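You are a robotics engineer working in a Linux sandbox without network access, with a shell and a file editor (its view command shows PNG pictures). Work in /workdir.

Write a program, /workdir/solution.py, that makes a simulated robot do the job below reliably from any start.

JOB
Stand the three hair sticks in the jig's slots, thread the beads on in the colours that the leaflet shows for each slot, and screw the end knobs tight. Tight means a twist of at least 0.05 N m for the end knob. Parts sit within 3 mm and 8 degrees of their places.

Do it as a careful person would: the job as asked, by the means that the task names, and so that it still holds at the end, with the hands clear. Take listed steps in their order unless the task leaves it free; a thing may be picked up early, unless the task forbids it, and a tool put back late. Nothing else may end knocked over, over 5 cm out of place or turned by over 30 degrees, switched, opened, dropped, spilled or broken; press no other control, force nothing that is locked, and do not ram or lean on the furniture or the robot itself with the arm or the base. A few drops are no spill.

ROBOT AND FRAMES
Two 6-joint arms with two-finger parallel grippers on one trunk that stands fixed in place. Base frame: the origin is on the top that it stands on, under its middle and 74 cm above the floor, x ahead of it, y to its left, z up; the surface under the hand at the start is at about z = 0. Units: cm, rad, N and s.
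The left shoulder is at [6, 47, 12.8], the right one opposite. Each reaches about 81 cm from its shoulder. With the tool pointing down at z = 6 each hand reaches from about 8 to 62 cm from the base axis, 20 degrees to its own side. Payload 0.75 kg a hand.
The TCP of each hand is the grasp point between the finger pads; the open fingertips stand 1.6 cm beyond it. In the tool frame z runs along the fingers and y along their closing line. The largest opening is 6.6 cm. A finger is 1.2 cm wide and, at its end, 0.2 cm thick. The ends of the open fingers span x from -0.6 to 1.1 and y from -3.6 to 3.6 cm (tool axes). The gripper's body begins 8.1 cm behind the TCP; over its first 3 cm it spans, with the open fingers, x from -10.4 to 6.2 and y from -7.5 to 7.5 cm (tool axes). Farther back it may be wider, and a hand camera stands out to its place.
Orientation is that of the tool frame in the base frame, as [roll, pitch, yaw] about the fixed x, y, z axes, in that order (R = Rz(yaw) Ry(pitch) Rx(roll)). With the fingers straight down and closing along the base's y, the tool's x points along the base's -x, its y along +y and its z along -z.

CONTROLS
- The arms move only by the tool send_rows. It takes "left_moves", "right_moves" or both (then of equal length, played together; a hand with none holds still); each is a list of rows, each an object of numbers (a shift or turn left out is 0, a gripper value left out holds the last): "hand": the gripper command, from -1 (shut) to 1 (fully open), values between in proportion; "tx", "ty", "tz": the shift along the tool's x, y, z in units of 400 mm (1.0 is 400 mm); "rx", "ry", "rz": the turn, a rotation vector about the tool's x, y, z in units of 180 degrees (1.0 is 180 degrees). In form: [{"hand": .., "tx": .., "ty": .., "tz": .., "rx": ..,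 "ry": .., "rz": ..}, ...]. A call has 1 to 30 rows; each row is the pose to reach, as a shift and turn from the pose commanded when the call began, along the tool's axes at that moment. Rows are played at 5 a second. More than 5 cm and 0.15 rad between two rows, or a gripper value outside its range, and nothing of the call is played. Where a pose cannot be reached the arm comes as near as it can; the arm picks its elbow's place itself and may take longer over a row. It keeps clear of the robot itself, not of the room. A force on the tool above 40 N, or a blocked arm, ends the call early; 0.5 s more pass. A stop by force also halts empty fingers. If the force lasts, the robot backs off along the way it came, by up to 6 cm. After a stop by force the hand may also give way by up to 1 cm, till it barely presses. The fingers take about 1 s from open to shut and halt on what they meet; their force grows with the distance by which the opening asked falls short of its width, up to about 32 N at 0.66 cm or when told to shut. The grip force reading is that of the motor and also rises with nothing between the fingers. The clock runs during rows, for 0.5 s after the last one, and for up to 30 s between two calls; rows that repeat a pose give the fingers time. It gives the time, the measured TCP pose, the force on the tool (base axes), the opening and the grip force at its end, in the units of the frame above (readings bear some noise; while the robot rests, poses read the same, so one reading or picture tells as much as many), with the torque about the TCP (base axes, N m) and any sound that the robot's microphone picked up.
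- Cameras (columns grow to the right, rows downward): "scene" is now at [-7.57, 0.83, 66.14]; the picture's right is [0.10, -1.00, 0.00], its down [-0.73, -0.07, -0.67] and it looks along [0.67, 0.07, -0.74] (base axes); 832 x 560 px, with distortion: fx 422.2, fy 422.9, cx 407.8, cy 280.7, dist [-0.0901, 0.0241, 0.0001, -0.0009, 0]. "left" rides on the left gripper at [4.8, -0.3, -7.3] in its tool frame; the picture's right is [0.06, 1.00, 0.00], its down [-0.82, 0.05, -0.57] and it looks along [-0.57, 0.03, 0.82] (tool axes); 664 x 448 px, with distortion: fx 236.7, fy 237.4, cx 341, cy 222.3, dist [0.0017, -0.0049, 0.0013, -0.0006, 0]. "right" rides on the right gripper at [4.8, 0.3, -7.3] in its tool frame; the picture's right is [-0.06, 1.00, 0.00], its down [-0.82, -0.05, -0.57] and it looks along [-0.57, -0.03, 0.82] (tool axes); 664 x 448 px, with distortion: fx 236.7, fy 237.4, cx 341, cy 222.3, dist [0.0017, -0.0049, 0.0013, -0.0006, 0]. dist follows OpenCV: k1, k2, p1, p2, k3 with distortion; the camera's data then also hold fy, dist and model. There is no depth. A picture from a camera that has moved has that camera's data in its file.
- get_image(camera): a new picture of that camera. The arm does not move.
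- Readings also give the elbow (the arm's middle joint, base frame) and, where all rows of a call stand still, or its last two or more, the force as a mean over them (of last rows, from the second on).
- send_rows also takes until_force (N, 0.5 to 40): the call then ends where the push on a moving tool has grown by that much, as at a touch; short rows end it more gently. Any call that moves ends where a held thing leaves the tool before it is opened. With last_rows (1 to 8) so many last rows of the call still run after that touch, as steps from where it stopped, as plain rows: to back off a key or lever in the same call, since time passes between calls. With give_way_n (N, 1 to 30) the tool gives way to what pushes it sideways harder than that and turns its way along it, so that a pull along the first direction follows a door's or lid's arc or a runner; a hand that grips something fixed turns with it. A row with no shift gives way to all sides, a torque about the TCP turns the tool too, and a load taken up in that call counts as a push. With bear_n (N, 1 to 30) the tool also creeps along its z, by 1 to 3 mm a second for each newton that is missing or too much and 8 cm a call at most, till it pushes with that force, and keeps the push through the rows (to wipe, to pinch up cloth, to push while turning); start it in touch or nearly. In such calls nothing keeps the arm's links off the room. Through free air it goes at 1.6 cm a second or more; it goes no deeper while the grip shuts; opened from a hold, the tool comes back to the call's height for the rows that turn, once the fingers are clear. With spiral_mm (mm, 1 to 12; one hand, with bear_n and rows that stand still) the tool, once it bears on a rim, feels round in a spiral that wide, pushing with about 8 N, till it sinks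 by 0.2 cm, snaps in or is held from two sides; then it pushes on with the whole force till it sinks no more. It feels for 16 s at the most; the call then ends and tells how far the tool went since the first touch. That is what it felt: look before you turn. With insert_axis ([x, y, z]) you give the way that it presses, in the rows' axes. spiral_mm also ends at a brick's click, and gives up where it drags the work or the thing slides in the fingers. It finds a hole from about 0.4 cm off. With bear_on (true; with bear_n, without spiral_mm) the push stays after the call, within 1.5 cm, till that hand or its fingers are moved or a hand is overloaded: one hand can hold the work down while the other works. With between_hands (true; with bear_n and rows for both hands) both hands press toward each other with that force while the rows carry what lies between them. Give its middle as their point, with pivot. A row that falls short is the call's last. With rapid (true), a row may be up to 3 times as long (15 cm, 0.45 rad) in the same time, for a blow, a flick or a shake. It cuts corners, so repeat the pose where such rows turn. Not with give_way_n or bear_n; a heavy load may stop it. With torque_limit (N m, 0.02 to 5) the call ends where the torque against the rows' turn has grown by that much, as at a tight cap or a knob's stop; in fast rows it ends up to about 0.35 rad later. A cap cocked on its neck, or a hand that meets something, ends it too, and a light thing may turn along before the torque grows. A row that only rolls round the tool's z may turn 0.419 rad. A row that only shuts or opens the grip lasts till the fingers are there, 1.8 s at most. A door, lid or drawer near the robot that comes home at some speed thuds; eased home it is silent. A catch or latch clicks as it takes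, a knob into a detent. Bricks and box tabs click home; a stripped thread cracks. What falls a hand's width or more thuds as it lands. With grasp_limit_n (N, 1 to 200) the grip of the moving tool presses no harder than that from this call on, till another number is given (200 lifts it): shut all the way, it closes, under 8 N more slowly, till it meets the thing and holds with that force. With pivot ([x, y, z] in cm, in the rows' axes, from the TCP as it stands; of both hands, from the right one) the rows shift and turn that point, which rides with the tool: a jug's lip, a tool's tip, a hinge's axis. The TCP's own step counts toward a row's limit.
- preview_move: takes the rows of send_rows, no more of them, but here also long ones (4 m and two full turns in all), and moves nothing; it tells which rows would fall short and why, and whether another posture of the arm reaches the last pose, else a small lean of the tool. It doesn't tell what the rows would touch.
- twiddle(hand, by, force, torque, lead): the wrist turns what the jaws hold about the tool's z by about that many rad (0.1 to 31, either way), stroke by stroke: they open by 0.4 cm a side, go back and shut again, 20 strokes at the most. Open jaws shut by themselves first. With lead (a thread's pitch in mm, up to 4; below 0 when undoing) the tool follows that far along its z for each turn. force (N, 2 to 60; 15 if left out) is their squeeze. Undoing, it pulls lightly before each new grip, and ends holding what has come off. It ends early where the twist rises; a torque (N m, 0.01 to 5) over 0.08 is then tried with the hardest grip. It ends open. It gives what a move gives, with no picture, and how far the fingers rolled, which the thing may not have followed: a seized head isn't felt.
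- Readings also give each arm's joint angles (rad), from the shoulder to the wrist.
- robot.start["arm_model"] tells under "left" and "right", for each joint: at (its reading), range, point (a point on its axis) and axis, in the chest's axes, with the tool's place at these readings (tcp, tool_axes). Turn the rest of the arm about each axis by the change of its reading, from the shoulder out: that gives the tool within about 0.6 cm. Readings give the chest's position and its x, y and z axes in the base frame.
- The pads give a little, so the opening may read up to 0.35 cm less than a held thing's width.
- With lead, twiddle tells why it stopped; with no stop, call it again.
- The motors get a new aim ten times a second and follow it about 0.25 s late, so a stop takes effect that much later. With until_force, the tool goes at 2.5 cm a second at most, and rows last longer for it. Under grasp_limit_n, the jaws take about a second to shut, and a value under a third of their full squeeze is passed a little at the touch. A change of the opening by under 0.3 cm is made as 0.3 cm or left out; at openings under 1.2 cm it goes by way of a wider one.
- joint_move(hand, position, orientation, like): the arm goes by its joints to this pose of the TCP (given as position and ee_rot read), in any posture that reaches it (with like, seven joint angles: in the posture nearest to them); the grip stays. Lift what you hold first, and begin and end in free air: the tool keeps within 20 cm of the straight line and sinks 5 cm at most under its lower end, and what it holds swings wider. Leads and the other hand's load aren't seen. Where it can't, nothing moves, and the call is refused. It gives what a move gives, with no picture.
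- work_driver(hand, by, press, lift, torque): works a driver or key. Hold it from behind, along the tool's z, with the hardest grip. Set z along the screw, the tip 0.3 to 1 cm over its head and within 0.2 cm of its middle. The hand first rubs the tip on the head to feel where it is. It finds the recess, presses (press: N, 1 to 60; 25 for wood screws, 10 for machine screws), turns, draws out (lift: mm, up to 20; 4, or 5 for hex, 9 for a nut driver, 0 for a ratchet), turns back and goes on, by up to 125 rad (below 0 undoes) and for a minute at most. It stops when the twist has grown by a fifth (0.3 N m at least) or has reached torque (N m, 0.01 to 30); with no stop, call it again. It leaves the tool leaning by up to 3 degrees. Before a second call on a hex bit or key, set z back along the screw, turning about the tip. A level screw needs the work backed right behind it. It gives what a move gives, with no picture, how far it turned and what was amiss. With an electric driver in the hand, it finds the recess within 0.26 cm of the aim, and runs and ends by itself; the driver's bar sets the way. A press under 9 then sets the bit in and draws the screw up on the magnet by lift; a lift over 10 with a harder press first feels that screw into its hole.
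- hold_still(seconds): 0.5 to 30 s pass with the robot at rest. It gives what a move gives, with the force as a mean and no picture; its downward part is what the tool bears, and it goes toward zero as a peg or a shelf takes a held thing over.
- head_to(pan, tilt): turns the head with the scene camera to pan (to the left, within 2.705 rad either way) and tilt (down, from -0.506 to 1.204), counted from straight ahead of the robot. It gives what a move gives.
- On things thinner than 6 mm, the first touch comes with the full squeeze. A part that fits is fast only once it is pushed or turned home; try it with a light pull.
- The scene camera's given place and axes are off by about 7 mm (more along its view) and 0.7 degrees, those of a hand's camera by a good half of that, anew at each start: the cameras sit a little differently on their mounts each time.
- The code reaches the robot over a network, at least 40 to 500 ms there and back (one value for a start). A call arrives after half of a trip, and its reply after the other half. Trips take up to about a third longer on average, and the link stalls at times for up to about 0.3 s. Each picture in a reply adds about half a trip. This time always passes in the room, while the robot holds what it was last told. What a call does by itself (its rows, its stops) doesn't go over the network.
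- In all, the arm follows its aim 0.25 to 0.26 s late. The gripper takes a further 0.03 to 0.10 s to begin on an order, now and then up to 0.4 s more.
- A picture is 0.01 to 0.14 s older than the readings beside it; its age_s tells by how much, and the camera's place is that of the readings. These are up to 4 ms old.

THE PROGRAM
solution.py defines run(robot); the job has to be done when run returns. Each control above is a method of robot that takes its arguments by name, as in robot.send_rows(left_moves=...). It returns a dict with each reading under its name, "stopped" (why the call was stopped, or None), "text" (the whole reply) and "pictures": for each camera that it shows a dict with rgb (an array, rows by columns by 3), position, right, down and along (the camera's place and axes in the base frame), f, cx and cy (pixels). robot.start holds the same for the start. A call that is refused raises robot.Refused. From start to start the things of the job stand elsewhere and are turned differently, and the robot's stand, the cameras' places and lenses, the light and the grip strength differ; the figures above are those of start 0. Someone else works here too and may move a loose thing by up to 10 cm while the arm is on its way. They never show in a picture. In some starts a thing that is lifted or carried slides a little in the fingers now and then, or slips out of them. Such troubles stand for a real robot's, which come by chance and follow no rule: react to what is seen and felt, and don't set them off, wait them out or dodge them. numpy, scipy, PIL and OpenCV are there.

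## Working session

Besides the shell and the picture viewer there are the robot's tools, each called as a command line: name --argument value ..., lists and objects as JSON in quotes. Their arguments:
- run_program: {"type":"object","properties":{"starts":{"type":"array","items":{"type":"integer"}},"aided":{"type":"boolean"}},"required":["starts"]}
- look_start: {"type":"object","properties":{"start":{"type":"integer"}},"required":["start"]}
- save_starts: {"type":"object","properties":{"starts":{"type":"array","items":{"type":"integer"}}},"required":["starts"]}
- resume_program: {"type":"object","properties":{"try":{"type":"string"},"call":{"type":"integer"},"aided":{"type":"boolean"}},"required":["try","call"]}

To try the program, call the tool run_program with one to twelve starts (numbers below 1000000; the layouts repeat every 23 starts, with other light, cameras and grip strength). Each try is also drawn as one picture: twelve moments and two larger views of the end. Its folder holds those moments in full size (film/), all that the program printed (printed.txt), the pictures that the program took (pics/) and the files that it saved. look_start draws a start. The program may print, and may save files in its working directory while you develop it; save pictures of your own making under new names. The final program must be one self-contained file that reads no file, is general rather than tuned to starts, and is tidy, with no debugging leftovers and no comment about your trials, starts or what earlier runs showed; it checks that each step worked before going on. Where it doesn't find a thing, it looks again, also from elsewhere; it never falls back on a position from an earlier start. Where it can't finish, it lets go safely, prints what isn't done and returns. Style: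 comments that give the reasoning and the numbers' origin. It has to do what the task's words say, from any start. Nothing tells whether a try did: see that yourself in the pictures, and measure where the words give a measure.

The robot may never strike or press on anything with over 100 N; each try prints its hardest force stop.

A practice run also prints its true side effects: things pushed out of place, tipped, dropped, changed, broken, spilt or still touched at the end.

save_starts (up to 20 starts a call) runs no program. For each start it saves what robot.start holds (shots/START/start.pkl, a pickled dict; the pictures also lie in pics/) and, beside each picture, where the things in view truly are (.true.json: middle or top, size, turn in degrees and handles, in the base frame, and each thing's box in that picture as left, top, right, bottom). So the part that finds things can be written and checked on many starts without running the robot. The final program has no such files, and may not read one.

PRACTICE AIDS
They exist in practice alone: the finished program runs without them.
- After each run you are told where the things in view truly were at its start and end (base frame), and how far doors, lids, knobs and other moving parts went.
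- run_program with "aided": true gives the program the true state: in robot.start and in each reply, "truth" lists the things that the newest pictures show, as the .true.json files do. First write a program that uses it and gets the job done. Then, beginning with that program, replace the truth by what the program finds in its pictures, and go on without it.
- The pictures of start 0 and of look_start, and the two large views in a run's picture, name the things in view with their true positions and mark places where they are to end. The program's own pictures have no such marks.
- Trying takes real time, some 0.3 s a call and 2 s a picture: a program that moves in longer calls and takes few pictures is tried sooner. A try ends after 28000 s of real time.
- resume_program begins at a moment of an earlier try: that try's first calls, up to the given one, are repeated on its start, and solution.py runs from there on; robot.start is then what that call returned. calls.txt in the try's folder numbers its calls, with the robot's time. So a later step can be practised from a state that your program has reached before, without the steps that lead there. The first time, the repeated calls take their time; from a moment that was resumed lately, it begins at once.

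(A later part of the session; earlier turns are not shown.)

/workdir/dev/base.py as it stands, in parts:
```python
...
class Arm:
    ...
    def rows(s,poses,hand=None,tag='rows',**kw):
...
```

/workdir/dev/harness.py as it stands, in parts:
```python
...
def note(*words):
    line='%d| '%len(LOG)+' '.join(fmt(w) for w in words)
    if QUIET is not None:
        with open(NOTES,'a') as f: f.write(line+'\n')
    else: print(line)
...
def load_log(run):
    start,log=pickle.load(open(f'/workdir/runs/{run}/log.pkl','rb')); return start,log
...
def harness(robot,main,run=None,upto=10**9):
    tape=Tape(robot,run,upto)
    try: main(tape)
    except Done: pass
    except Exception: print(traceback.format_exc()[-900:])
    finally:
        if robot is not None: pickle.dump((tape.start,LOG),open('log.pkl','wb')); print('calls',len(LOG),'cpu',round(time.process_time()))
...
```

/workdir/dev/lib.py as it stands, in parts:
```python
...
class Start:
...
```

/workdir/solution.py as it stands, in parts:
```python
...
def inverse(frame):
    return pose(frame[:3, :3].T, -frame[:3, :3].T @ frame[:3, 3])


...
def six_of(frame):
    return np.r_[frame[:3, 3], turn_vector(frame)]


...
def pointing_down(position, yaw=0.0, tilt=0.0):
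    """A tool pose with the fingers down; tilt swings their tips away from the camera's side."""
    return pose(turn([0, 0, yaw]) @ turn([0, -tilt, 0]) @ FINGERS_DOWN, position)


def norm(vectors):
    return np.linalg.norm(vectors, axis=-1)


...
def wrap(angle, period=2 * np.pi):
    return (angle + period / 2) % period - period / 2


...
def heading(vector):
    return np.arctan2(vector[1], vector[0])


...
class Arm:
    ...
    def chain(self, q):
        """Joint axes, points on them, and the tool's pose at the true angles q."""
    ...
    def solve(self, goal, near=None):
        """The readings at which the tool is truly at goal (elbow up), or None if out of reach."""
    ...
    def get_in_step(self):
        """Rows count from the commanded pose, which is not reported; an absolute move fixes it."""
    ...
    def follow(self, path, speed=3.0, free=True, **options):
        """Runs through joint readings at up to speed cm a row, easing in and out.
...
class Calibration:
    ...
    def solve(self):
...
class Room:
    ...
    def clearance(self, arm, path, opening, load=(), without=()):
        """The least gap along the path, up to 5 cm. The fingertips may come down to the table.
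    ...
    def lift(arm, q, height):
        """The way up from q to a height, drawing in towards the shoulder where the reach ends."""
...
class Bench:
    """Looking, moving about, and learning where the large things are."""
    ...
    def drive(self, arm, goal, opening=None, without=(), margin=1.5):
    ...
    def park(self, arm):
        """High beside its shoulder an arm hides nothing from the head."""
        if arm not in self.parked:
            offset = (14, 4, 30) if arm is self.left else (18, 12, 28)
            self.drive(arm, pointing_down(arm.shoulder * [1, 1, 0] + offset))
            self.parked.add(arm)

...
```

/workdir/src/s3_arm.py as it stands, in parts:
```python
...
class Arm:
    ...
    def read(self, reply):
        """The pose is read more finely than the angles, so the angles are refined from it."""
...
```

```bash
cd /workdir && cat > /tmp/a.py <<'E'
exec(open('dev/harness.py').read())
start,log=load_log('039_start19')
np.set_printoptions(precision=3,suppress=True,linewidth=200)
for i in range(531,539):
    n,k,r,j=log[i]
    print(i,n,len(k.get('left_moves',[])),r.get('left_position'),r.get('left_ee_rot'),r.get('left_joint angles'),r.get('stopped'))
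    if n=='send_rows': print('   ',r['text'][:900])
print(log[536][1])
print(start['arm_model']['left'])
E
python /tmp/a.py; cat dev/lib.py; cat dev/y1.py dev/r1.py dev/build.py
```

```text
531 send_rows 16 [17.76, 36.97, 7.79] [-3.081, 0.016, 1.838] [0.632, -0.555, 0.0, 2.601, 0.065, 1.124, -0.702] None
    time_s: 773.2
left_position: [17.76, 36.97, 7.79]
left_ee_rot: [-3.081, 0.016, 1.838]
left_force: [-0.5, -0.5, 1.8]
left_ft_torque: [0.09, 0.1, 0.02]
left_gripper_width: 2.79
left_grasp_force: 0.1
left_joint angles: [0.632, -0.555, 0.0, 2.601, 0.065, 1.124, -0.702]
left_elbow: [-2.7, 53.39, 41.4]
right_position: [23.6, -35.29, 28.24]
right_ee_rot: [3.133, 0.016, 3.14]
right_force: [-0.8, 0.0, 0.3]
right_ft_torque: [-0.02, 0.03, 0.01]
right_gripper_width: 6.6
right_grasp_force: 0.0
right_joint angles: [0.588, -0.482, 0.0, 1.848, -0.002, 1.756, 0.588]
right_elbow: [-1.19, -51.8, 42.19]
left joints allow a turn about the tool's z of: [2.269, -3.665]
chest position: [-0.0, 0.01, 12.8]
chest axes: [[1.0, 0.0, 0.0], [0.0, 1.0, 0.0], [0.0, 0.0, 1.0]]
head pan, tilt: [0.332, 0.951]
532 get_image 0 None None None None
533 send_rows 7 [17.25, 37.08, 6.58] [-3.072, 0.005, 1.843] [0.642, -0.534, 0.0, 2.635, 0.066, 1.08, -0.688] None
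    time_s: 775.9
left_position: [17.25, 37.08, 6.58]
left_ee_rot: [-3.072, 0.005, 1.843]
left_force: [0.3, 0.2, 2.8]
left_ft_torque: [0.07, 0.07, 0.03]
left_gripper_width: 2.79
left_grasp_force: 0.0
left_joint angles: [0.642, -0.534, 0.0, 2.635, 0.066, 1.08, -0.688]
left_elbow: [-2.09, 53.1, 41.69]
right_position: [23.6, -35.29, 28.24]
right_ee_rot: [3.133, 0.016, 3.14]
right_force: [-0.8, -0.7, -0.1]
right_ft_torque: [0.04, -0.01, -0.02]
right_gripper_width: 6.6
right_grasp_force: 0.0
right_joint angles: [0.588, -0.482, 0.0, 1.848, -0.002, 1.756, 0.588]
right_elbow: [-1.19, -51.8, 42.19]
left joints allow a turn about the tool's z of: [2.269, -3.665]
chest position: [-0.0, 0.01, 12.8]
chest axes: [[1.0, 0.0, 0.0], [0.0, 1.0, 0.0], [0.0, 0.0, 1.0]]
head pan, tilt: [0.332, 0.951]
534 send_rows 5 [17.3, 37.25, 4.33] [-3.077, 0.011, 1.848] [0.635, -0.48, 0.0, 2.69, 0.07, 0.963, -0.7] None
    time_s: 777.6
left_position: [17.3, 37.25, 4.33]
left_ee_rot: [-3.077, 0.011, 1.848]
left_force: [-1.0, -0.1, 2.0]
left_ft_torque: [0.04, 0.1, 0.01]
left_gripper_width: 2.79
left_grasp_force: 0.1
left_joint angles: [0.635, -0.48, 0.0, 2.69, 0.07, 0.963, -0.7]
left_elbow: [-0.9, 52.1, 42.19]
right_position: [23.6, -35.29, 28.24]
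right_ee_rot: [3.133, 0.016, 3.14]
right_force: [-0.4, 0.6, 1.0]
right_ft_torque: [0.05, -0.02, -0.04]
right_gripper_width: 6.6
right_grasp_force: 0.0
right_joint angles: [0.588, -0.482, 0.0, 1.848, -0.002, 1.756, 0.588]
right_elbow: [-1.19, -51.8, 42.19]
left joints allow a turn about the tool's z of: [0.0, -1.047]
chest position: [-0.0, 0.01, 12.8]
chest axes: [[1.0, 0.0, 0.0], [0.0, 1.0, 0.0], [0.0, 0.0, 1.0]]
head pan, tilt: [0.332, 0.951]
535 get_image 0 None None None None
536 send_rows 5 [17.29, 37.26, 4.31] [-3.077, 0.011, 1.848] [0.635, -0.48, 0.0, 2.691, 0.07, 0.963, -0.7] None
    time_s: 778.7
left_position: [17.29, 37.26, 4.31]
left_ee_rot: [-3.077, 0.011, 1.848]
left_force: [-1.1, 0.4, 1.8]
left_ft_torque: [0.05, 0.08, -0.01]
left_gripper_width: 2.79
left_grasp_force: 0.2
left_joint angles: [0.635, -0.48, 0.0, 2.691, 0.07, 0.963, -0.7]
left_elbow: [-0.9, 52.1, 42.19]
left hand out of reach, approached as far as the arm can: row 1 (row 1: the arm would meet the robot's body; short by 0.3 cm and 0.0 rad)
right_position: [23.6, -35.29, 28.24]
right_ee_rot: [3.133, 0.016, 3.14]
right_force: [-0.5, 0.3, 0.6]
right_ft_torque: [0.02, 0.01, 0.06]
right_gripper_width: 6.6
right_grasp_force: 0.1
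right_joint angles: [0.588, -0.482, 0.0, 1.848, -0.002, 1.756, 0.588]
right_elbow: [-1.19, -51.8, 42.19]
left joints allow a turn about the tool's z of: [0.0, -1.047]
chest position: [-0.0, 0.01, 12.8]
chest axes: [[1.0, 0.0, 0.0], [0.0, 1.0, 0.0], [0.0, 0.0, 1.0]]
head pan, tilt
537 send_rows 6 [17.47, 37.0, 9.39] [-3.081, 0.026, 1.838] [0.634, -0.606, 0.0, 2.573, 0.068, 1.194, -0.698] None
    time_s: 780.8
left_position: [17.47, 37.0, 9.39]
left_ee_rot: [-3.081, 0.026, 1.838]
left_force: [-0.3, -0.4, -3.1]
left_ft_torque: [-0.05, -0.16, 0.02]
left_gripper_width: 2.79
left_grasp_force: 0.1
left_joint angles: [0.634, -0.606, 0.0, 2.573, 0.068, 1.194, -0.698]
left_elbow: [-3.8, 54.21, 40.78]
right_position: [23.6, -35.29, 28.24]
right_ee_rot: [3.133, 0.016, 3.14]
right_force: [0.0, 0.4, 0.0]
right_ft_torque: [-0.01, -0.02, 0.02]
right_gripper_width: 6.6
right_grasp_force: 0.0
right_joint angles: [0.588, -0.482, 0.0, 1.848, -0.002, 1.756, 0.588]
right_elbow: [-1.19, -51.8, 42.19]
left joints allow a turn about the tool's z of: [2.269, -3.665]
chest position: [-0.0, 0.01, 12.8]
chest axes: [[1.0, 0.0, 0.0], [0.0, 1.0, 0.0], [0.0, 0.0, 1.0]]
head pan, tilt: [0.332, 0.951]
538 send_rows 16 [33.25, 23.05, 20.81] [-3.115, -0.075, 3.124] [0.684, 0.04, 0.0, 1.59, 0.066, 1.553, 0.665] None
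    time_s: 784.7
left_position: [33.25, 23.05, 20.81]
left_ee_rot: [-3.115, -0.075, 3.124]
left_force: [-3.4, 2.8, -1.6]
left_ft_torque: [-0.08, -0.08, -0.01]
left_gripper_width: 3.09
left_grasp_force: 0.1
left_joint angles: [0.684, 0.04, 0.0, 1.59, 0.066, 1.553, 0.665]
left_elbow: [11.6, 42.49, 42.51]
right_position: [23.6, -35.29, 28.24]
right_ee_rot: [3.133, 0.016, 3.14]
right_force: [-0.6, 0.3, 0.3]
right_ft_torque: [-0.02, 0.0, 0.01]
right_gripper_width: 6.6
right_grasp_force: 0.1
right_joint angles: [0.588, -0.482, 0.0, 1.848, -0.002, 1.756, 0.588]
right_elbow: [-1.19, -51.8, 42.19]
left joints allow a turn about the tool's z of: [3.665, -2.269]
chest position: [-0.0, 0.01, 12.8]
chest axes: [[1.0, 0.0, 0.0], [0.0, 1.0, 0.0], [0.0, 0.0, 1.0]]
head pan, tilt: [0.332, 0.951]
{'left_moves': [{'tx': 4.4249257903761216e-05, 'ty': -0.0009206718639582334, 'tz': 0.0074452761036209346, 'rx': 0.0003535976328367606, 'ry': 0.0005118979221831618, 'rz': -0.0009488508061146519}, {'tx': 0.0007170887416044103, 'ty': 0.0002817738336984732, 'tz': 0.020515995808934838, 'rx': -6.267791908678468e-05, 'ry': 0.0013451482425635832, 'rz': -0.0012862121781765524}, {'tx': 0.0011726664470900871, 'ty': 0.0014566176822933485, 'tz': 0.033608716961894845, 'rx': -0.0004031719096015946, 'ry': 0.0021128720182019087, 'rz': -0.001723798675145184}, {'tx': 0.0014460219694151454, 'ty': 0.00185293872353558, 'tz': 0.03881354367676337, 'rx': -0.0005397314200767998, 'ry': 0.002419445589805758, 'rz': -0.0018903113997816618}, {'tx': 0.0014460219694151454, 'ty': 0.00185293872353558, 'tz': 0.03881354367676337, 'rx': -0.0005397314200767998, 'ry': 0.002419445589805758, 'rz': -0.0018903113997816618}]}
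{'at': [0.5339, -0.03962, 0.0, 1.62001, 0.0, 1.57586, 0.53023], 'range': [[-3.05433, 3.05433], [-1.81514, 1.22173], [0.0, 0.0], [0.03491, 3.10669], [-3.05433, 3.05433], [-1.8326, 2.19911], [-3.05433, 3.05433]], 'point': [[6.0, 47.0, -4.8], [6.0, 47.0, 0.0], [6.0, 47.0, 0.0], [10.1, 44.58, 30.22], [27.31, 34.4, 30.03], [35.92, 29.31, 29.93], [35.79, 29.39, 19.46]], 'axis': [[0.0, 0.0, -1.0], [0.5089, 0.8608, 0.0], [0.0, 0.0, 0.0], [0.5089, 0.8608, 0.0], [-0.8608, 0.5089, 0.0095], [0.5089, 0.8608, 0.0], [0.0125, -0.0074, 0.9999]], 'slides': [False, False, False, False, False, False, False], 'tcp': [35.68, 29.46, 9.96], 'tool_axes': [[-0.9999, 0.0029, 0.0118], [0.003, 1.0, 0.0074], [-0.0117, 0.0074, -0.9999]]}
import sys,glob,pickle,json
for f in sorted(glob.glob('/workdir/src/s*.py')): exec(compile(open(f).read(),f,'exec'))
np.set_printoptions(precision=2, suppress=True, linewidth=170)
def draw(v,layers,s=3,box=None,gamma=1.,text=None):
    H,W=v.image.shape[:2]
    x0,y0,x1,y1=map(int,box if box is not None else (0,0,W,H))
    src=np.pad((255*np.clip(v.image/255,0,1)**gamma).astype(np.uint8),((200,200),(200,200),(0,0)))
    im=cv2.resize(src[y0+200:y1+200,x0+200:x1+200,::-1].copy(),None,fx=s,fy=s,interpolation=cv2.INTER_CUBIC)
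    for U,c in zip(layers,[(0,255,0),(0,0,255),(255,0,255),(255,255,0)]):
        for u in np.reshape(U,(-1,2)):
            if np.all(np.abs(u)<5000): cv2.circle(im,(int((u[0]-x0+.5)*s),int((u[1]-y0+.5)*s)),1,c,-1)
    if text: cv2.putText(im,text,(2,12),0,.45,(0,255,255),1)
    return im
def sheet(ims,cols,path='/workdir/v/a.png'):
    h=max(i.shape[0] for i in ims); w=max(i.shape[1] for i in ims)
    ims=[np.pad(i,((0,h-i.shape[0]),(0,w-i.shape[1]),(0,0))) for i in ims]
    while len(ims)%cols: ims.append(np.zeros_like(ims[0]))
    cv2.imwrite(path,np.vstack([np.hstack(ims[k:k+cols]) for k in range(0,len(ims),cols)]))
class Start:
    def __init__(s,start): s.start=start
def revive(d):
    v=View.__new__(View); v.__dict__.update(d); return v
def true_jig(J): return flat(33 if J[0,3]<35.5 else 38,17 if J[1,3]<19.5 else 22,0)
def fit_geometry(make,g,S,free,spreads,reaches=(3,2,1.5,1.5),gs=.1):
    """S: list of [view, frame_in_cam]; make(g)->(pieces,rims)"""
    g=np.array(g,float); g0=g.copy()
    def dist(cloud,v,F,px):
        p=v.project(cloud,F); h=p[cv2.convexHull(np.float32(p),returnPoints=False).ravel()]
        o=unit((np.roll(h,-1,0)-h)[:,::-1]*[1,-1]); return (px@o.T-(h*o).sum(1)).max(1)
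    def clouds(g): p,r=make(g); return p+[x[0] for x in r]
    for reach in reaches:
        M=[]
        for v,F in S:
            P,uv,n=solid_edges(*make(g),held=True)(v,F); o,c,s=v.profiles(uv,n,reach); off,s=nearest_edges(o,s,reach)
            lab=np.argmin([np.abs(dist(c,v,F,uv)) for c in clouds(g)],0); M.append((uv+off[:,None]*n,lab,s/np.hypot(s,15)))
        def res(z):
            g1=g.copy(); g1[free]=z[:len(free)]; C=clouds(g1); o=[(g1-g0)/gs]
            for i,((v,F),(px,lab,w)) in enumerate(zip(S,M)):
                x=z[len(free)+6*i:][:6]; o.append(x/(np.array(spreads[i])+1e-4)*.3); d=np.zeros(len(px))
                for k,c in enumerate(C):
                    if (lab==k).any(): d[lab==k]=dist(c,v,F@nudge(x),px[lab==k])
                o.append(d*w)
            return np.concatenate(o)
        s=least_squares(res,np.r_[g[free],np.zeros(6*len(S))],loss='cauchy',f_scale=reach/4,x_scale='jac',max_nfev=15,diff_step=None)
        g[free]=s.x[:len(free)]
        for i in range(len(S)): S[i][1]=S[i][1]@nudge(s.x[len(free)+6*i:][:6])
        print(g.round(3).tolist(),np.median(np.abs(s.fun)).round(2))
    return g
def pic(run,n,cam):
    p=json.load(open(f'/workdir/runs/{run}/pics/{n:03d}_{cam}.json')); p['rgb']=cv2.imread(f'/workdir/runs/{run}/pics/{n:03d}_{cam}.png')[...,::-1].copy(); return View(p)
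exec(open('/workdir/dev/harness.py').read())
_run=run
def run(robot):
    open('code.py','w').write(''.join(open(f).read() for f in sorted(glob.glob('/workdir/src/s*.py'))))
    harness(robot,_run)
exec(open('/workdir/dev/harness.py').read())
RUN,N='032_start23',536
def main(robot):
    job=restore(robot,RUN,N)
    job.work(); job.finish(); print(job.to_do)
def run(robot):
    open('code.py','w').write(''.join(open(f).read() for f in sorted(glob.glob('/workdir/src/s*.py'))))
    harness(robot,main)
import ast,glob,re
src=''.join(open(f).read() for f in sorted(glob.glob('/workdir/src/s*.py')))
lines=src.split('\n'); drop=set()
tree=ast.parse(src)
for node in ast.walk(tree):
    if isinstance(node,ast.Expr) and isinstance(node.value,ast.Call) and getattr(node.value.func,'id','')=='note':
        drop|=set(range(node.lineno-1,node.end_lineno))
    if isinstance(node,ast.FunctionDef) and node.name=='note':
        drop|=set(range(node.lineno-1,node.end_lineno+2))
out='\n'.join(l for i,l in enumerate(lines) if i not in drop)
compile(out,'solution.py','exec')
assert 'note(' not in out and 'checkpoint' not in out
open('/workdir/solution.py','w').write(out)
# unused names
tree=ast.parse(out); words=re.findall(r'\w+',out)
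for node in ast.walk(tree):
    if isinstance(node,(ast.FunctionDef,ast.ClassDef)) and words.count(node.name)<2 and node.name not in('run','__init__'): print('unused def',node.name)
    if isinstance(node,ast.FunctionDef):
        st={n.id for n in ast.walk(node) if isinstance(n,ast.Name) and isinstance(n.ctx,ast.Store)}|{a.arg for a in node.args.args}
        ld={n.id for n in ast.walk(node) if isinstance(n,ast.Name) and isinstance(n.ctx,ast.Load)}
        if st-ld-{'_','self'}: print('unused in',node.name,st-ld-{'_','self'})
at={n.attr for n in ast.walk(tree) if isinstance(n,ast.Attribute) and isinstance(n.ctx,ast.Store)}
ld={n.attr for n in ast.walk(tree) if isinstance(n,ast.Attribute) and isinstance(n.ctx,ast.Load)}
print('unused attrs',at-ld)
print('unused consts',[w for w in set(words) if w.isupper() and len(w)>3 and words.count(w)<2])
print(len(out.split('\n')),'lines; long:',[i+1 for i,l in enumerate(out.split('\n')) if len(l)>125])
```

```bash
cd /workdir && cat > dev/p1.py <<'E'
exec(open('/workdir/dev/harness.py').read())
def rows_of(arm,tools):
    origin=inverse(arm.chain(arm.command)[2]); rows=[]
    for t in tools:
        row=six_of(origin@t)/[40,40,40,np.pi,np.pi,np.pi]
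        rows.append(dict(zip(("tx","ty","tz","rx","ry","rz"),row.tolist())))
    return rows
def main(robot):
    b=Bench(robot); arm=b.left; out=[]
    arm.get_in_step(); arm.follow(b.room.lift(arm,arm.q,28)); b.park(arm)
    b.right.get_in_step(); b.right.follow(b.room.lift(b.right,b.right.q,28)); b.park(b.right)
    first=True
    for centre,dirs,r0 in (((6,47),(-2.3,-1.6,-0.8,0.0,0.6),26),((0,0),(0.0,0.8,1.5),24)):
        for d in dirs:
            u=np.array([np.cos(d),np.sin(d),0]); c=np.r_[centre,0]
            hd=heading((c+r0*u)-arm.shoulder)
            for yaw in hd+np.radians(range(-150,151,30)):
                top=pointing_down(c+r0*u+[0,0,32 if centre[1] else 34],yaw)
                q=arm.solve(top)
                if q is None or abs(q[5])>2.8: continue
                if yaw==hd+np.radians(-150) or True:
                    try: b.drive(arm,top,2.8)
                    except Trouble as t: note('skip',t); continue
                for z,tilt in ((1.5,0),(1.5,0.3),(1.5,-0.3),(8,0)):
                    tools=[pointing_down(c+(r0-0.6*k)*u+[0,0,z],yaw,tilt) for k in range(30)]
                    try: r=robot.preview_move(left_moves=rows_of(arm,tools))
                    except robot.Refused as e: note('refused',e); continue
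                    if first: print(r); first=False
                    out.append((centre,d,yaw,z,tilt,tools,r['text']))
    pickle.dump(out,open('probe.pkl','wb'))
def run(robot): harness(robot,main)
E
cp dev/p1.py solution.py
```

```text
(no output)
```

run_program --starts '[19]'

```text
start 19: the program ran to its end; ended at 278 s after 399 calls; force stops 0; side effects: none; picture: runs/040_start19/film.png
truly, at the start (base frame, cm): hair stick middle [33.4, 38.0, 8.6], turned -68.0 degrees; green bead middle [15.5, 22.4, 0.6], turned -134.0 degrees; white bead middle [17.5, 37.4, 0.6], turned 118.0 degrees; pink bead middle [36.5, -9.2, 0.6], turned -111.0 degrees; white bead middle [26.2, 0.4, 0.6], turned 99.0 degrees; hair stick middle [38.0, 38.2, 8.6], turned -133.0 degrees; blue bead middle [26.8, 36.0, 0.6], turned -91.0 degrees; yellow bead middle [27.2, -6.2, 0.6], turned 1.0 degrees; blue bead middle [45.5, 4.1, 0.6], turned 95.0 degrees; white bead middle [11.9, -3.5, 0.6], turned -29.0 degrees; hair stick middle [42.9, 38.0, 8.6], turned -23.0 degrees; pink bead middle [25.4, 24.1, 0.6], turned -151.0 degrees; green bead middle [18.2, 5.9, 0.6], turned 163.0 degrees; yellow bead middle [28.6, 31.8, 0.6], turned 13.0 degrees; pink bead middle [13.7, 16.0, 0.6], turned 93.0 degrees; end knob middle [33.0, -2.8, 0.7], turned -83.0 degrees
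truly, at the end (base frame, cm): hair stick middle [33.4, 38.0, 8.6], turned -68.0 degrees; green bead middle [15.5, 22.4, 0.6], turned -134.0 degrees; white bead middle [17.5, 37.4, 0.6], turned 118.0 degrees; pink bead middle [36.5, -9.2, 0.6], turned -111.0 degrees; white bead middle [26.2, 0.4, 0.6], turned 99.0 degrees; hair stick middle [38.0, 38.2, 8.6], turned -133.0 degrees; blue bead middle [26.8, 36.0, 0.6], turned -91.0 degrees; yellow bead middle [27.2, -6.2, 0.6], turned 1.0 degrees; blue bead middle [45.5, 4.1, 0.6], turned 95.0 degrees; white bead middle [11.9, -3.5, 0.6], turned -29.0 degrees; hair stick middle [42.9, 38.0, 8.6], turned -23.0 degrees; pink bead middle [25.4, 24.1, 0.6], turned -151.0 degrees; green bead middle [18.2, 5.9, 0.6], turned 163.0 degrees; yellow bead middle [28.6, 31.8, 0.6], turned 13.0 degrees; pink bead middle [13.7, 16.0, 0.6], turned 93.0 degrees; end knob middle [33.0, -2.8, 0.7], turned -83.0 degrees
{'stopped': None, 'text': "left hand would fall short: row 19, 20, 21, 22, 23, 24, 25, 26, 27, 28, 29, 30 (row 19: the arm would meet the robot's body; short by 0.5 cm and 0.0 rad; no clear posture reaches the last pose from here)", 'left hand would fall short': "row 19, 20, 21, 22, 23, 24, 25, 26, 27, 28, 29, 30 (row 19: the arm would meet the robot's body; short by 0.5 cm and 0.0 rad; no clear posture reaches the last pose from here)", 'pictures': {}}
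calls 399 cpu 2
```

```bash
cd /workdir && cp hist/built_a.py solution.py && cat > /tmp/a.py <<'E'
exec(open('dev/harness.py').read())
import re
start,log=load_log('040_start19')
b=Bench(Start(start)); arm=b.left
out=pickle.load(open('runs/040_start19/probe.pkl','rb'))
last=None
for centre,d,yaw,z,tilt,tools,text in out:
    m=re.search(r'\(row (\d+): ([^;]*);',text)
    key=(centre,d)
    if key!=last: print('\n',key); last=key
    if not m: print('   none',text[:80]); continue
    k=int(m.group(1))-1
    t=tools[k]; q=arm.solve(t)
    gap=None if q is None else round(b.room.clearance(arm,[q],2.8),1)
    r=norm(t[:2,3]-centre)
    if (z,tilt)==(1.5,0): print('\n  rel yaw %4.0f'%np.degrees(wrap(yaw-d)),end=' ')
    print(f'| z{z} t{tilt} k{k} r {r:.1f} gap {gap} {m.group(2)[-12:]}',end=' ')
E
python /tmp/a.py
```

```text
 ((6, 47), -2.3)

  rel yaw -150 | z1.5 t0 k18 r 15.2 gap 0.0 robot's body | z1.5 t0.3 k21 r 13.4 gap 0.0 robot's body | z1.5 t-0.3 k0 r 26.0 gap 2.1 robot's body | z8 t0 k22 r 12.8 gap 0.0 robot's body 
  rel yaw -120 | z1.5 t0 k13 r 18.2 gap 1.7 robot's body | z1.5 t0.3 k16 r 16.4 gap 1.5 robot's body | z1.5 t-0.3 k1 r 25.4 gap 2.1 robot's body | z8 t0 k21 r 13.4 gap 0.0 robot's body 
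  rel yaw  -90 | z1.5 t0 k13 r 18.2 gap 2.5 robot's body | z1.5 t0.3 k13 r 18.2 gap 2.2 robot's body | z1.5 t-0.3 k12 r 18.8 gap 2.1 robot's body | z8 t0 k21 r 13.4 gap 0.0 robot's body 
  rel yaw  -60 | z1.5 t0 k13 r 18.2 gap 1.7 robot's body | z1.5 t0.3 k12 r 18.8 gap 0.9 robot's body | z1.5 t-0.3 k11 r 19.4 gap 2.1 robot's body | z8 t0 k21 r 13.4 gap 0.0 robot's body 
  rel yaw  -30 | z1.5 t0 k13 r 18.2 gap 2.7 robot's body | z1.5 t0.3 k13 r 18.2 gap 1.0 robot's body | z1.5 t-0.3 k14 r 17.6 gap 2.1 robot's body | z8 t0 k22 r 12.8 gap 0.0 robot's body 
  rel yaw    0 | z1.5 t0 k16 r 16.4 gap 1.8 robot's body | z1.5 t0.3 k11 r 19.4 gap 2.2 robot's body | z1.5 t-0.3 k19 r 14.6 gap 2.1 robot's body | z8 t0 k23 r 12.2 gap 0.0 robot's body 
  rel yaw   30 | z1.5 t0 k17 r 15.8 gap 1.3 robot's body | z1.5 t0.3 k12 r 18.8 gap 1.6 robot's body | z1.5 t-0.3 k21 r 13.4 gap 0.3 robot's body | z8 t0 k21 r 13.4 gap 0.0 robot's body 
  rel yaw   60 | z1.5 t0 k14 r 17.6 gap 1.1 robot's body | z1.5 t0.3 k11 r 19.4 gap 1.5 robot's body | z1.5 t-0.3 k17 r 15.8 gap 0.9 robot's body | z8 t0 k21 r 13.4 gap 0.0 robot's body 
  rel yaw   90 | z1.5 t0 k13 r 18.2 gap 2.5 robot's body | z1.5 t0.3 k13 r 18.2 gap 2.2 robot's body | z1.5 t-0.3 k13 r 18.2 gap 2.1 robot's body | z8 t0 k21 r 13.4 gap 0.0 robot's body 
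  rel yaw  120 | z1.5 t0 k14 r 17.6 gap 1.1 robot's body | z1.5 t0.3 k11 r 19.4 gap 2.2 robot's body | z1.5 t-0.3 k12 r 18.8 gap 0.9 robot's body | z8 t0 k21 r 13.4 gap 0.0 robot's body 
  rel yaw  150 | z1.5 t0 k13 r 18.2 gap 0.1 robot's body | z1.5 t0.3 k14 r 17.6 gap 1.6 robot's body | z1.5 t-0.3 k6 r 22.4 gap 1.8 robot's body | z8 t0 k22 r 12.8 gap 0.0 robot's body 
 ((6, 47), -1.6)

  rel yaw -150 | z1.5 t0 k19 r 14.6 gap 0.0 robot's body | z1.5 t0.3 k23 r 12.2 gap 0.0 robot's body | z1.5 t-0.3 k6 r 22.4 gap 1.8 robot's body | z8 t0 k23 r 12.2 gap 0.0 robot's body 
  rel yaw -120 | z1.5 t0 k16 r 16.4 gap 0.1 robot's body | z1.5 t0.3 k20 r 14.0 gap 0.0 robot's body | z1.5 t-0.3 k12 r 18.8 gap 0.9 robot's body | z8 t0 k22 r 12.8 gap 0.0 robot's body 
  rel yaw  -90 | z1.5 t0 k13 r 18.2 gap 2.5 robot's body | z1.5 t0.3 k14 r 17.6 gap 1.9 robot's body | z1.5 t-0.3 k13 r 18.2 gap 2.1 robot's body | z8 t0 k22 r 12.8 gap 0.0 robot's body 
  rel yaw  -60 | z1.5 t0 k14 r 17.6 gap 1.1 robot's body | z1.5 t0.3 k12 r 18.8 gap 0.9 robot's body | z1.5 t-0.3 k17 r 15.8 gap 1.0 robot's body | z8 t0 k21 r 13.4 gap 0.0 robot's body 
  rel yaw  -30 | z1.5 t0 k18 r 15.2 gap 0.8 robot's body | z1.5 t0.3 k15 r 17.0 gap 0.0 robot's body | z1.5 t-0.3 k21 r 13.4 gap 0.2 robot's body | z8 t0 k22 r 12.8 gap 0.0 robot's body 
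  rel yaw    0 | z1.5 t0 k17 r 15.8 gap 1.2 robot's body | z1.5 t0.3 k12 r 18.8 gap 1.6 robot's body | z1.5 t-0.3 k24 r 11.6 gap 0.0 robot's body | z8 t0 k24 r 11.6 gap 0.0 robot's body 
  rel yaw   30 | z1.5 t0 k18 r 15.2 gap 0.8 robot's body | z1.5 t0.3 k14 r 17.6 gap 0.5 robot's body | z1.5 t-0.3 k23 r 12.2 gap 0.0 robot's body | z8 t0 k23 r 12.2 gap 0.0 robot's body 
  rel yaw   60 | z1.5 t0 k16 r 16.4 gap 0.1 robot's body | z1.5 t0.3 k12 r 18.8 gap 0.9 robot's body | z1.5 t-0.3 k20 r 14.0 gap 0.0 robot's body | z8 t0 k21 r 13.4 gap 0.0 robot's body 
  rel yaw   90 | z1.5 t0 k13 r 18.2 gap 2.5 robot's body | z1.5 t0.3 k13 r 18.2 gap 2.2 robot's body | z1.5 t-0.3 k14 r 17.6 gap 1.9 robot's body | z8 t0 k21 r 13.4 gap 0.0 robot's body 
  rel yaw  120 | z1.5 t0 k14 r 17.6 gap 1.1 robot's body | z1.5 t0.3 k17 r 15.8 gap 1.0 robot's body | z1.5 t-0.3 k12 r 18.8 gap 0.9 robot's body | z8 t0 k21 r 13.4 gap 0.0 robot's body 
  rel yaw  150 | z1.5 t0 k18 r 15.2 gap 0.0 robot's body | z1.5 t0.3 k21 r 13.4 gap 0.0 robot's body | z1.5 t-0.3 k8 r 21.2 gap 0.8 robot's body | z8 t0 k22 r 12.8 gap 0.0 robot's body 
 ((6, 47), -0.8)

  rel yaw -150 | z1.5 t0 k18 r 15.2 gap 0.0 robot's body | z1.5 t0.3 k20 r 14.0 gap 0.0 robot's body | z1.5 t-0.3 k8 r 21.2 gap 0.8 robot's body | z8 t0 k22 r 12.8 gap 0.0 robot's body 
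  rel yaw -120 | z1.5 t0 k17 r 15.8 gap 0.0 robot's body | z1.5 t0.3 k18 r 15.2 gap 0.4 robot's body | z1.5 t-0.3 k11 r 19.4 gap 1.4 robot's body | z8 t0 k21 r 13.4 gap 0.0 robot's body 
  rel yaw  -90 | z1.5 t0 k18 r 15.2 gap 0.0 robot's body | z1.5 t0.3 k13 r 18.2 gap 2.2 robot's body | z1.5 t-0.3 k14 r 17.6 gap 1.9 robot's body | z8 t0 k21 r 13.4 gap 0.0 robot's body 
  rel yaw  -60 | z1.5 t0 k17 r 15.8 gap 0.0 robot's body | z1.5 t0.3 k11 r 19.4 gap 1.5 robot's body | z1.5 t-0.3 k18 r 15.2 gap 0.4 robot's body | z8 t0 k20 r 14.0 gap 0.0 robot's body 
  rel yaw  -30 | z1.5 t0 k19 r 14.6 gap 0.4 robot's body | z1.5 t0.3 k12 r 18.8 gap 1.6 robot's body | z1.5 t-0.3 k22 r 12.8 gap 0.0 robot's body | z8 t0 k22 r 12.8 gap 0.0 robot's body 
  rel yaw   -0 | z1.5 t0 k20 r 14.0 gap 0.0 robot's body | z1.5 t0.3 k11 r 19.4 gap 2.2 robot's body | z1.5 t-0.3 k23 r 12.2 gap 0.0 robot's body | z8 t0 k23 r 12.2 gap 0.0 robot's body 
  rel yaw   30 | z1.5 t0 k18 r 15.2 gap 0.8 robot's body | z1.5 t0.3 k15 r 17.0 gap 0.0 robot's body | z1.5 t-0.3 k20 r 14.0 gap 0.7 robot's body | z8 t0 k21 r 13.4 gap 0.0 robot's body 
  rel yaw   60 | z1.5 t0 k17 r 15.8 gap 0.0 robot's body | z1.5 t0.3 k11 r 19.4 gap 1.4 robot's body | z1.5 t-0.3 k18 r 15.2 gap 0.4 robot's body | z8 t0 k20 r 14.0 gap 0.0 robot's body 
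  rel yaw   90 | z1.5 t0 k18 r 15.2 gap 0.0 robot's body | z1.5 t0.3 k14 r 17.6 gap 1.9 robot's body | z1.5 t-0.3 k13 r 18.2 gap 2.1 robot's body | z8 t0 k21 r 13.4 gap 0.0 robot's body 
  rel yaw  120 | z1.5 t0 k17 r 15.8 gap 0.0 robot's body | z1.5 t0.3 k19 r 14.6 gap 0.1 robot's body | z1.5 t-0.3 k11 r 19.4 gap 1.5 robot's body | z8 t0 k21 r 13.4 gap 0.0 robot's body 
  rel yaw  150 | z1.5 t0 k19 r 14.6 gap 0.0 robot's body | z1.5 t0.3 k22 r 12.8 gap 0.0 robot's body | z1.5 t-0.3 k6 r 22.4 gap 1.8 robot's body | z8 t0 k22 r 12.8 gap 0.0 robot's body 
 ((6, 47), 0.0)

  rel yaw -150 | z1.5 t0 k19 r 14.6 gap 0.0 robot's body | z1.5 t0.3 k21 r 13.4 gap 0.0 robot's body | z1.5 t-0.3 k6 r 22.4 gap 1.8 robot's body | z8 t0 k22 r 12.8 gap 0.0 robot's body 
  rel yaw -120 | z1.5 t0 k19 r 14.6 gap 0.0 robot's body | z1.5 t0.3 k19 r 14.6 gap 0.1 robot's body | z1.5 t-0.3 k12 r 18.8 gap 0.9 robot's body | z8 t0 k22 r 12.8 gap 0.0 robot's body 
  rel yaw  -90 | z1.5 t0 k19 r 14.6 gap 0.0 robot's body | z1.5 t0.3 k13 r 18.2 gap 2.2 robot's body | z1.5 t-0.3 k14 r 17.6 gap 1.9 robot's body | z8 t0 k22 r 12.8 gap 0.0 robot's body 
  rel yaw  -60 | z1.5 t0 k18 r 15.2 gap 0.0 robot's body | z1.5 t0.3 k13 r 18.2 gap 0.4 robot's body | z1.5 t-0.3 k20 r 14.0 gap 0.0 robot's body | z8 t0 k22 r 12.8 gap 0.0 robot's body 
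  rel yaw  -30 | z1.5 t0 k18 r 15.2 gap 0.7 robot's body | z1.5 t0.3 k13 r 18.2 gap 1.0 robot's body | z1.5 t-0.3 k21 r 13.4 gap 0.3 robot's body | z8 t0 k22 r 12.8 gap 0.0 robot's body 
  rel yaw   -0 | z1.5 t0 k18 r 15.2 gap 0.6 robot's body | z1.5 t0.3 k12 r 18.8 gap 1.6 robot's body | z1.5 t-0.3 k24 r 11.6 gap 0.0 robot's body | z8 t0 k24 r 11.6 gap 0.0 robot's body 
  rel yaw   30 | z1.5 t0 k18 r 15.2 gap 0.7 robot's body | z1.5 t0.3 k14 r 17.6 gap 0.4 robot's body | z1.5 t-0.3 k21 r 13.4 gap 0.3 robot's body | z8 t0 k22 r 12.8 gap 0.0 robot's body 
  rel yaw   60 | z1.5 t0 k19 r 14.6 gap 0.0 robot's body | z1.5 t0.3 k12 r 18.8 gap 0.9 robot's body | z1.5 t-0.3 k18 r 15.2 gap 0.5 robot's body | z8 t0 k22 r 12.8 gap 0.0 robot's body 
  rel yaw   90 | z1.5 t0 k19 r 14.6 gap 0.0 robot's body | z1.5 t0.3 k14 r 17.6 gap 1.9 robot's body | z1.5 t-0.3 k13 r 18.2 gap 2.1 robot's body | z8 t0 k22 r 12.8 gap 0.0 robot's body 
  rel yaw  120 | z1.5 t0 k18 r 15.2 gap 0.0 robot's body | z1.5 t0.3 k20 r 14.0 gap 0.0 robot's body | z1.5 t-0.3 k13 r 18.2 gap 0.4 robot's body | z8 t0 k22 r 12.8 gap 0.0 robot's body 
  rel yaw  150 | z1.5 t0 k19 r 14.6 gap 0.0 robot's body | z1.5 t0.3 k21 r 13.4 gap 0.0 robot's body | z1.5 t-0.3 k5 r 23.0 gap 2.1 robot's body | z8 t0 k23 r 12.2 gap 0.0 robot's body 
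 ((6, 47), 0.6)

  rel yaw -150 | z1.5 t0 k18 r 15.2 gap 0.0 robot's body | z1.5 t0.3 k21 r 13.4 gap 0.0 robot's body | z1.5 t-0.3 k6 r 22.4 gap 1.8 robot's body | z8 t0 k22 r 12.8 gap 0.0 robot's body 
  rel yaw -120 | z1.5 t0 k16 r 16.4 gap 0.1 robot's body | z1.5 t0.3 k18 r 15.2 gap 0.4 robot's body | z1.5 t-0.3 k11 r 19.4 gap 1.5 robot's body | z8 t0 k20 r 14.0 gap 0.0 robot's body 
  rel yaw  -90 | z1.5 t0 k18 r 15.2 gap 0.0 robot's body | z1.5 t0.3 k14 r 17.6 gap 1.9 robot's body | z1.5 t-0.3 k13 r 18.2 gap 2.1 robot's body | z8 t0 k20 r 14.0 gap 0.0 robot's body 
  rel yaw  -60 | z1.5 t0 k16 r 16.4 gap 0.0 robot's body | z1.5 t0.3 k11 r 19.4 gap 1.4 robot's body | z1.5 t-0.3 k18 r 15.2 gap 0.5 robot's body | z8 t0 k20 r 14.0 gap 0.0 robot's body 
  rel yaw  -30 | z1.5 t0 k17 r 15.8 gap 1.3 robot's body | z1.5 t0.3 k13 r 18.2 gap 1.0 robot's body | z1.5 t-0.3 k20 r 14.0 gap 0.8 robot's body | z8 t0 k21 r 13.4 gap 0.0 robot's body 
  rel yaw   -0 | z1.5 t0 k16 r 16.4 gap 1.8 robot's body | z1.5 t0.3 k11 r 19.4 gap 2.2 robot's body | z1.5 t-0.3 k23 r 12.2 gap 0.0 robot's body | z8 t0 k23 r 12.2 gap 0.0 robot's body 
  rel yaw   30 | z1.5 t0 k17 r 15.8 gap 1.3 robot's body | z1.5 t0.3 k14 r 17.6 gap 0.4 robot's body | z1.5 t-0.3 k21 r 13.4 gap 0.2 robot's body | z8 t0 k21 r 13.4 gap 0.0 robot's body 
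  rel yaw   60 | z1.5 t0 k16 r 16.4 gap 0.1 robot's body | z1.5 t0.3 k11 r 19.4 gap 1.5 robot's body | z1.5 t-0.3 k18 r 15.2 gap 0.4 robot's body | z8 t0 k20 r 14.0 gap 0.0 robot's body 
  rel yaw   90 | z1.5 t0 k18 r 15.2 gap 0.0 robot's body | z1.5 t0.3 k13 r 18.2 gap 2.2 robot's body | z1.5 t-0.3 k13 r 18.2 gap 2.1 robot's body | z8 t0 k20 r 14.0 gap 0.0 robot's body 
  rel yaw  120 | z1.5 t0 k16 r 16.4 gap 0.0 robot's body | z1.5 t0.3 k18 r 15.2 gap 0.5 robot's body | z1.5 t-0.3 k10 r 20.0 gap 2.0 robot's body | z8 t0 k20 r 14.0 gap 0.0 robot's body 
  rel yaw  150 | z1.5 t0 k18 r 15.2 gap 0.0 robot's body | z1.5 t0.3 k20 r 14.0 gap 0.0 robot's body | z1.5 t-0.3 k7 r 21.8 gap 1.3 robot's body | z8 t0 k21 r 13.4 gap 0.0 robot's body 
 ((0, 0), 0.8)

  rel yaw   94 | z1.5 t0 k23 r 10.2 gap 0.0 robot's body | z1.5 t0.3 k23 r 10.2 gap 0.0 robot's body | z1.5 t-0.3 k23 r 10.2 gap 0.0 robot's body | z8 t0 k27 r 7.8 gap 0.0 robot's body 
  rel yaw  124 | z1.5 t0 k25 r 9.0 gap 0.0 robot's body | z1.5 t0.3 k27 r 7.8 gap 0.0 robot's body | z1.5 t-0.3 k21 r 11.4 gap 0.0 robot's body    none every row is in reach

  rel yaw  154 | z1.5 t0 k23 r 10.2 gap 0.0 robot's body | z1.5 t0.3 k27 r 7.8 gap 0.0 robot's body | z1.5 t-0.3 k19 r 12.6 gap 0.0 robot's body | z8 t0 k23 r 10.2 gap 0.0 robot's body 
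  rel yaw -176 | z1.5 t0 k20 r 12.0 gap 0.0 robot's body | z1.5 t0.3 k27 r 7.8 gap 0.0 robot's body | z1.5 t-0.3 k12 r 16.8 gap 0.0 robot's body | z8 t0 k23 r 10.2 gap 0.0 robot's body 
  rel yaw -146 | z1.5 t0 k26 r 8.4 gap 0.0 robot's body | z1.5 t0.3 k28 r 7.2 gap 0.0 robot's body | z1.5 t-0.3 k24 r 9.6 gap 0.0 robot's body    none every row is in reach

  rel yaw -116 | z1.5 t0 k24 r 9.6 gap 0.0 robot's body | z1.5 t0.3 k26 r 8.4 gap 0.0 robot's body | z1.5 t-0.3 k21 r 11.4 gap 0.0 robot's body | z8 t0 k27 r 7.8 gap 0.0 robot's body 
  rel yaw  -86 | z1.5 t0 k23 r 10.2 gap 0.0 robot's body | z1.5 t0.3 k23 r 10.2 gap 0.0 robot's body | z1.5 t-0.3 k24 r 9.6 gap 0.0 robot's body | z8 t0 k27 r 7.8 gap 0.0 robot's body 
  rel yaw  -56 | z1.5 t0 k25 r 9.0 gap 0.0 robot's body | z1.5 t0.3 k22 r 10.8 gap 0.0 robot's body | z1.5 t-0.3 k27 r 7.8 gap 0.0 robot's body    none every row is in reach

  rel yaw  -26 | z1.5 t0 k27 r 7.8 gap 0.0 robot's body | z1.5 t0.3 k24 r 9.6 gap 0.0 robot's body | z1.5 t-0.3 k29 r 6.6 gap 0.0 robot's body    none every row is in reach

  rel yaw    4 | z1.5 t0 k25 r 9.0 gap 0.0 robot's body | z1.5 t0.3 k21 r 11.4 gap 0.0 robot's body    none every row is in reach
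   none every row is in reach

  rel yaw   34 | z1.5 t0 k27 r 7.8 gap None robot's body | z1.5 t0.3 k24 r 9.6 gap None robot's body | z1.5 t-0.3 k28 r 7.2 gap 0.0 robot's body    none every row is in reach

 ((0, 0), 1.5)

  rel yaw   23 | z1.5 t0 k27 r 7.8 gap 0.0 robot's body | z1.5 t0.3 k25 r 9.0 gap 0.0 robot's body | z1.5 t-0.3 k29 r 6.6 gap 0.0 robot's body    none every row is in reach

  rel yaw   53 | z1.5 t0 k25 r 9.0 gap 0.0 robot's body | z1.5 t0.3 k22 r 10.8 gap 0.0 robot's body | z1.5 t-0.3 k27 r 7.8 gap 0.0 robot's body | z8 t0 k26 r 8.4 gap 0.0 robot's body 
  rel yaw   83 | z1.5 t0 k23 r 10.2 gap 0.0 robot's body | z1.5 t0.3 k23 r 10.2 gap 0.0 robot's body | z1.5 t-0.3 k24 r 9.6 gap 0.0 robot's body | z8 t0 k26 r 8.4 gap 0.0 robot's body 
  rel yaw  113 | z1.5 t0 k23 r 10.2 gap 0.0 robot's body | z1.5 t0.3 k26 r 8.4 gap 0.0 robot's body | z1.5 t-0.3 k21 r 11.4 gap 0.0 robot's body    none every row is in reach

  rel yaw  143 | z1.5 t0 k25 r 9.0 gap 0.0 robot's body | z1.5 t0.3 k26 r 8.4 gap 0.0 robot's body | z1.5 t-0.3 k24 r 9.6 gap 0.0 robot's body | z8 t0 k22 r 10.8 gap 0.0 robot's body 
  rel yaw  173 | z1.5 t0 k19 r 12.6 gap 0.0 robot's body | z1.5 t0.3 k26 r 8.4 gap 0.0 robot's body | z1.5 t-0.3 k12 r 16.8 gap 0.0 robot's body | z8 t0 k20 r 12.0 gap 0.0 robot's body 
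  rel yaw -157 | z1.5 t0 k25 r 9.0 gap 0.0 robot's body | z1.5 t0.3 k28 r 7.2 gap 0.0 robot's body | z1.5 t-0.3 k17 r 13.8 gap 0.0 robot's body    none every row is in reach

  rel yaw -127 | z1.5 t0 k25 r 9.0 gap 0.0 robot's body | z1.5 t0.3 k27 r 7.8 gap 0.0 robot's body | z1.5 t-0.3 k22 r 10.8 gap 0.0 robot's body | z8 t0 k26 r 8.4 gap 0.0 robot's body 
  rel yaw  -97 | z1.5 t0 k23 r 10.2 gap 0.0 robot's body | z1.5 t0.3 k24 r 9.6 gap 0.0 robot's body | z1.5 t-0.3 k23 r 10.2 gap 0.0 robot's body | z8 t0 k26 r 8.4 gap 0.0 robot's body 
  rel yaw  -67 | z1.5 t0 k24 r 9.6 gap 0.0 robot's body | z1.5 t0.3 k21 r 11.4 gap 0.0 robot's body | z1.5 t-0.3 k26 r 8.4 gap 0.0 robot's body    none every row is in reach

  rel yaw  -37 | z1.5 t0 k26 r 8.4 gap 0.0 robot's body | z1.5 t0.3 k24 r 9.6 gap 0.0 robot's body | z1.5 t-0.3 k28 r 7.2 gap 0.0 robot's body | z8 t0 k29 r 6.6 gap 0.0 robot's body 
```

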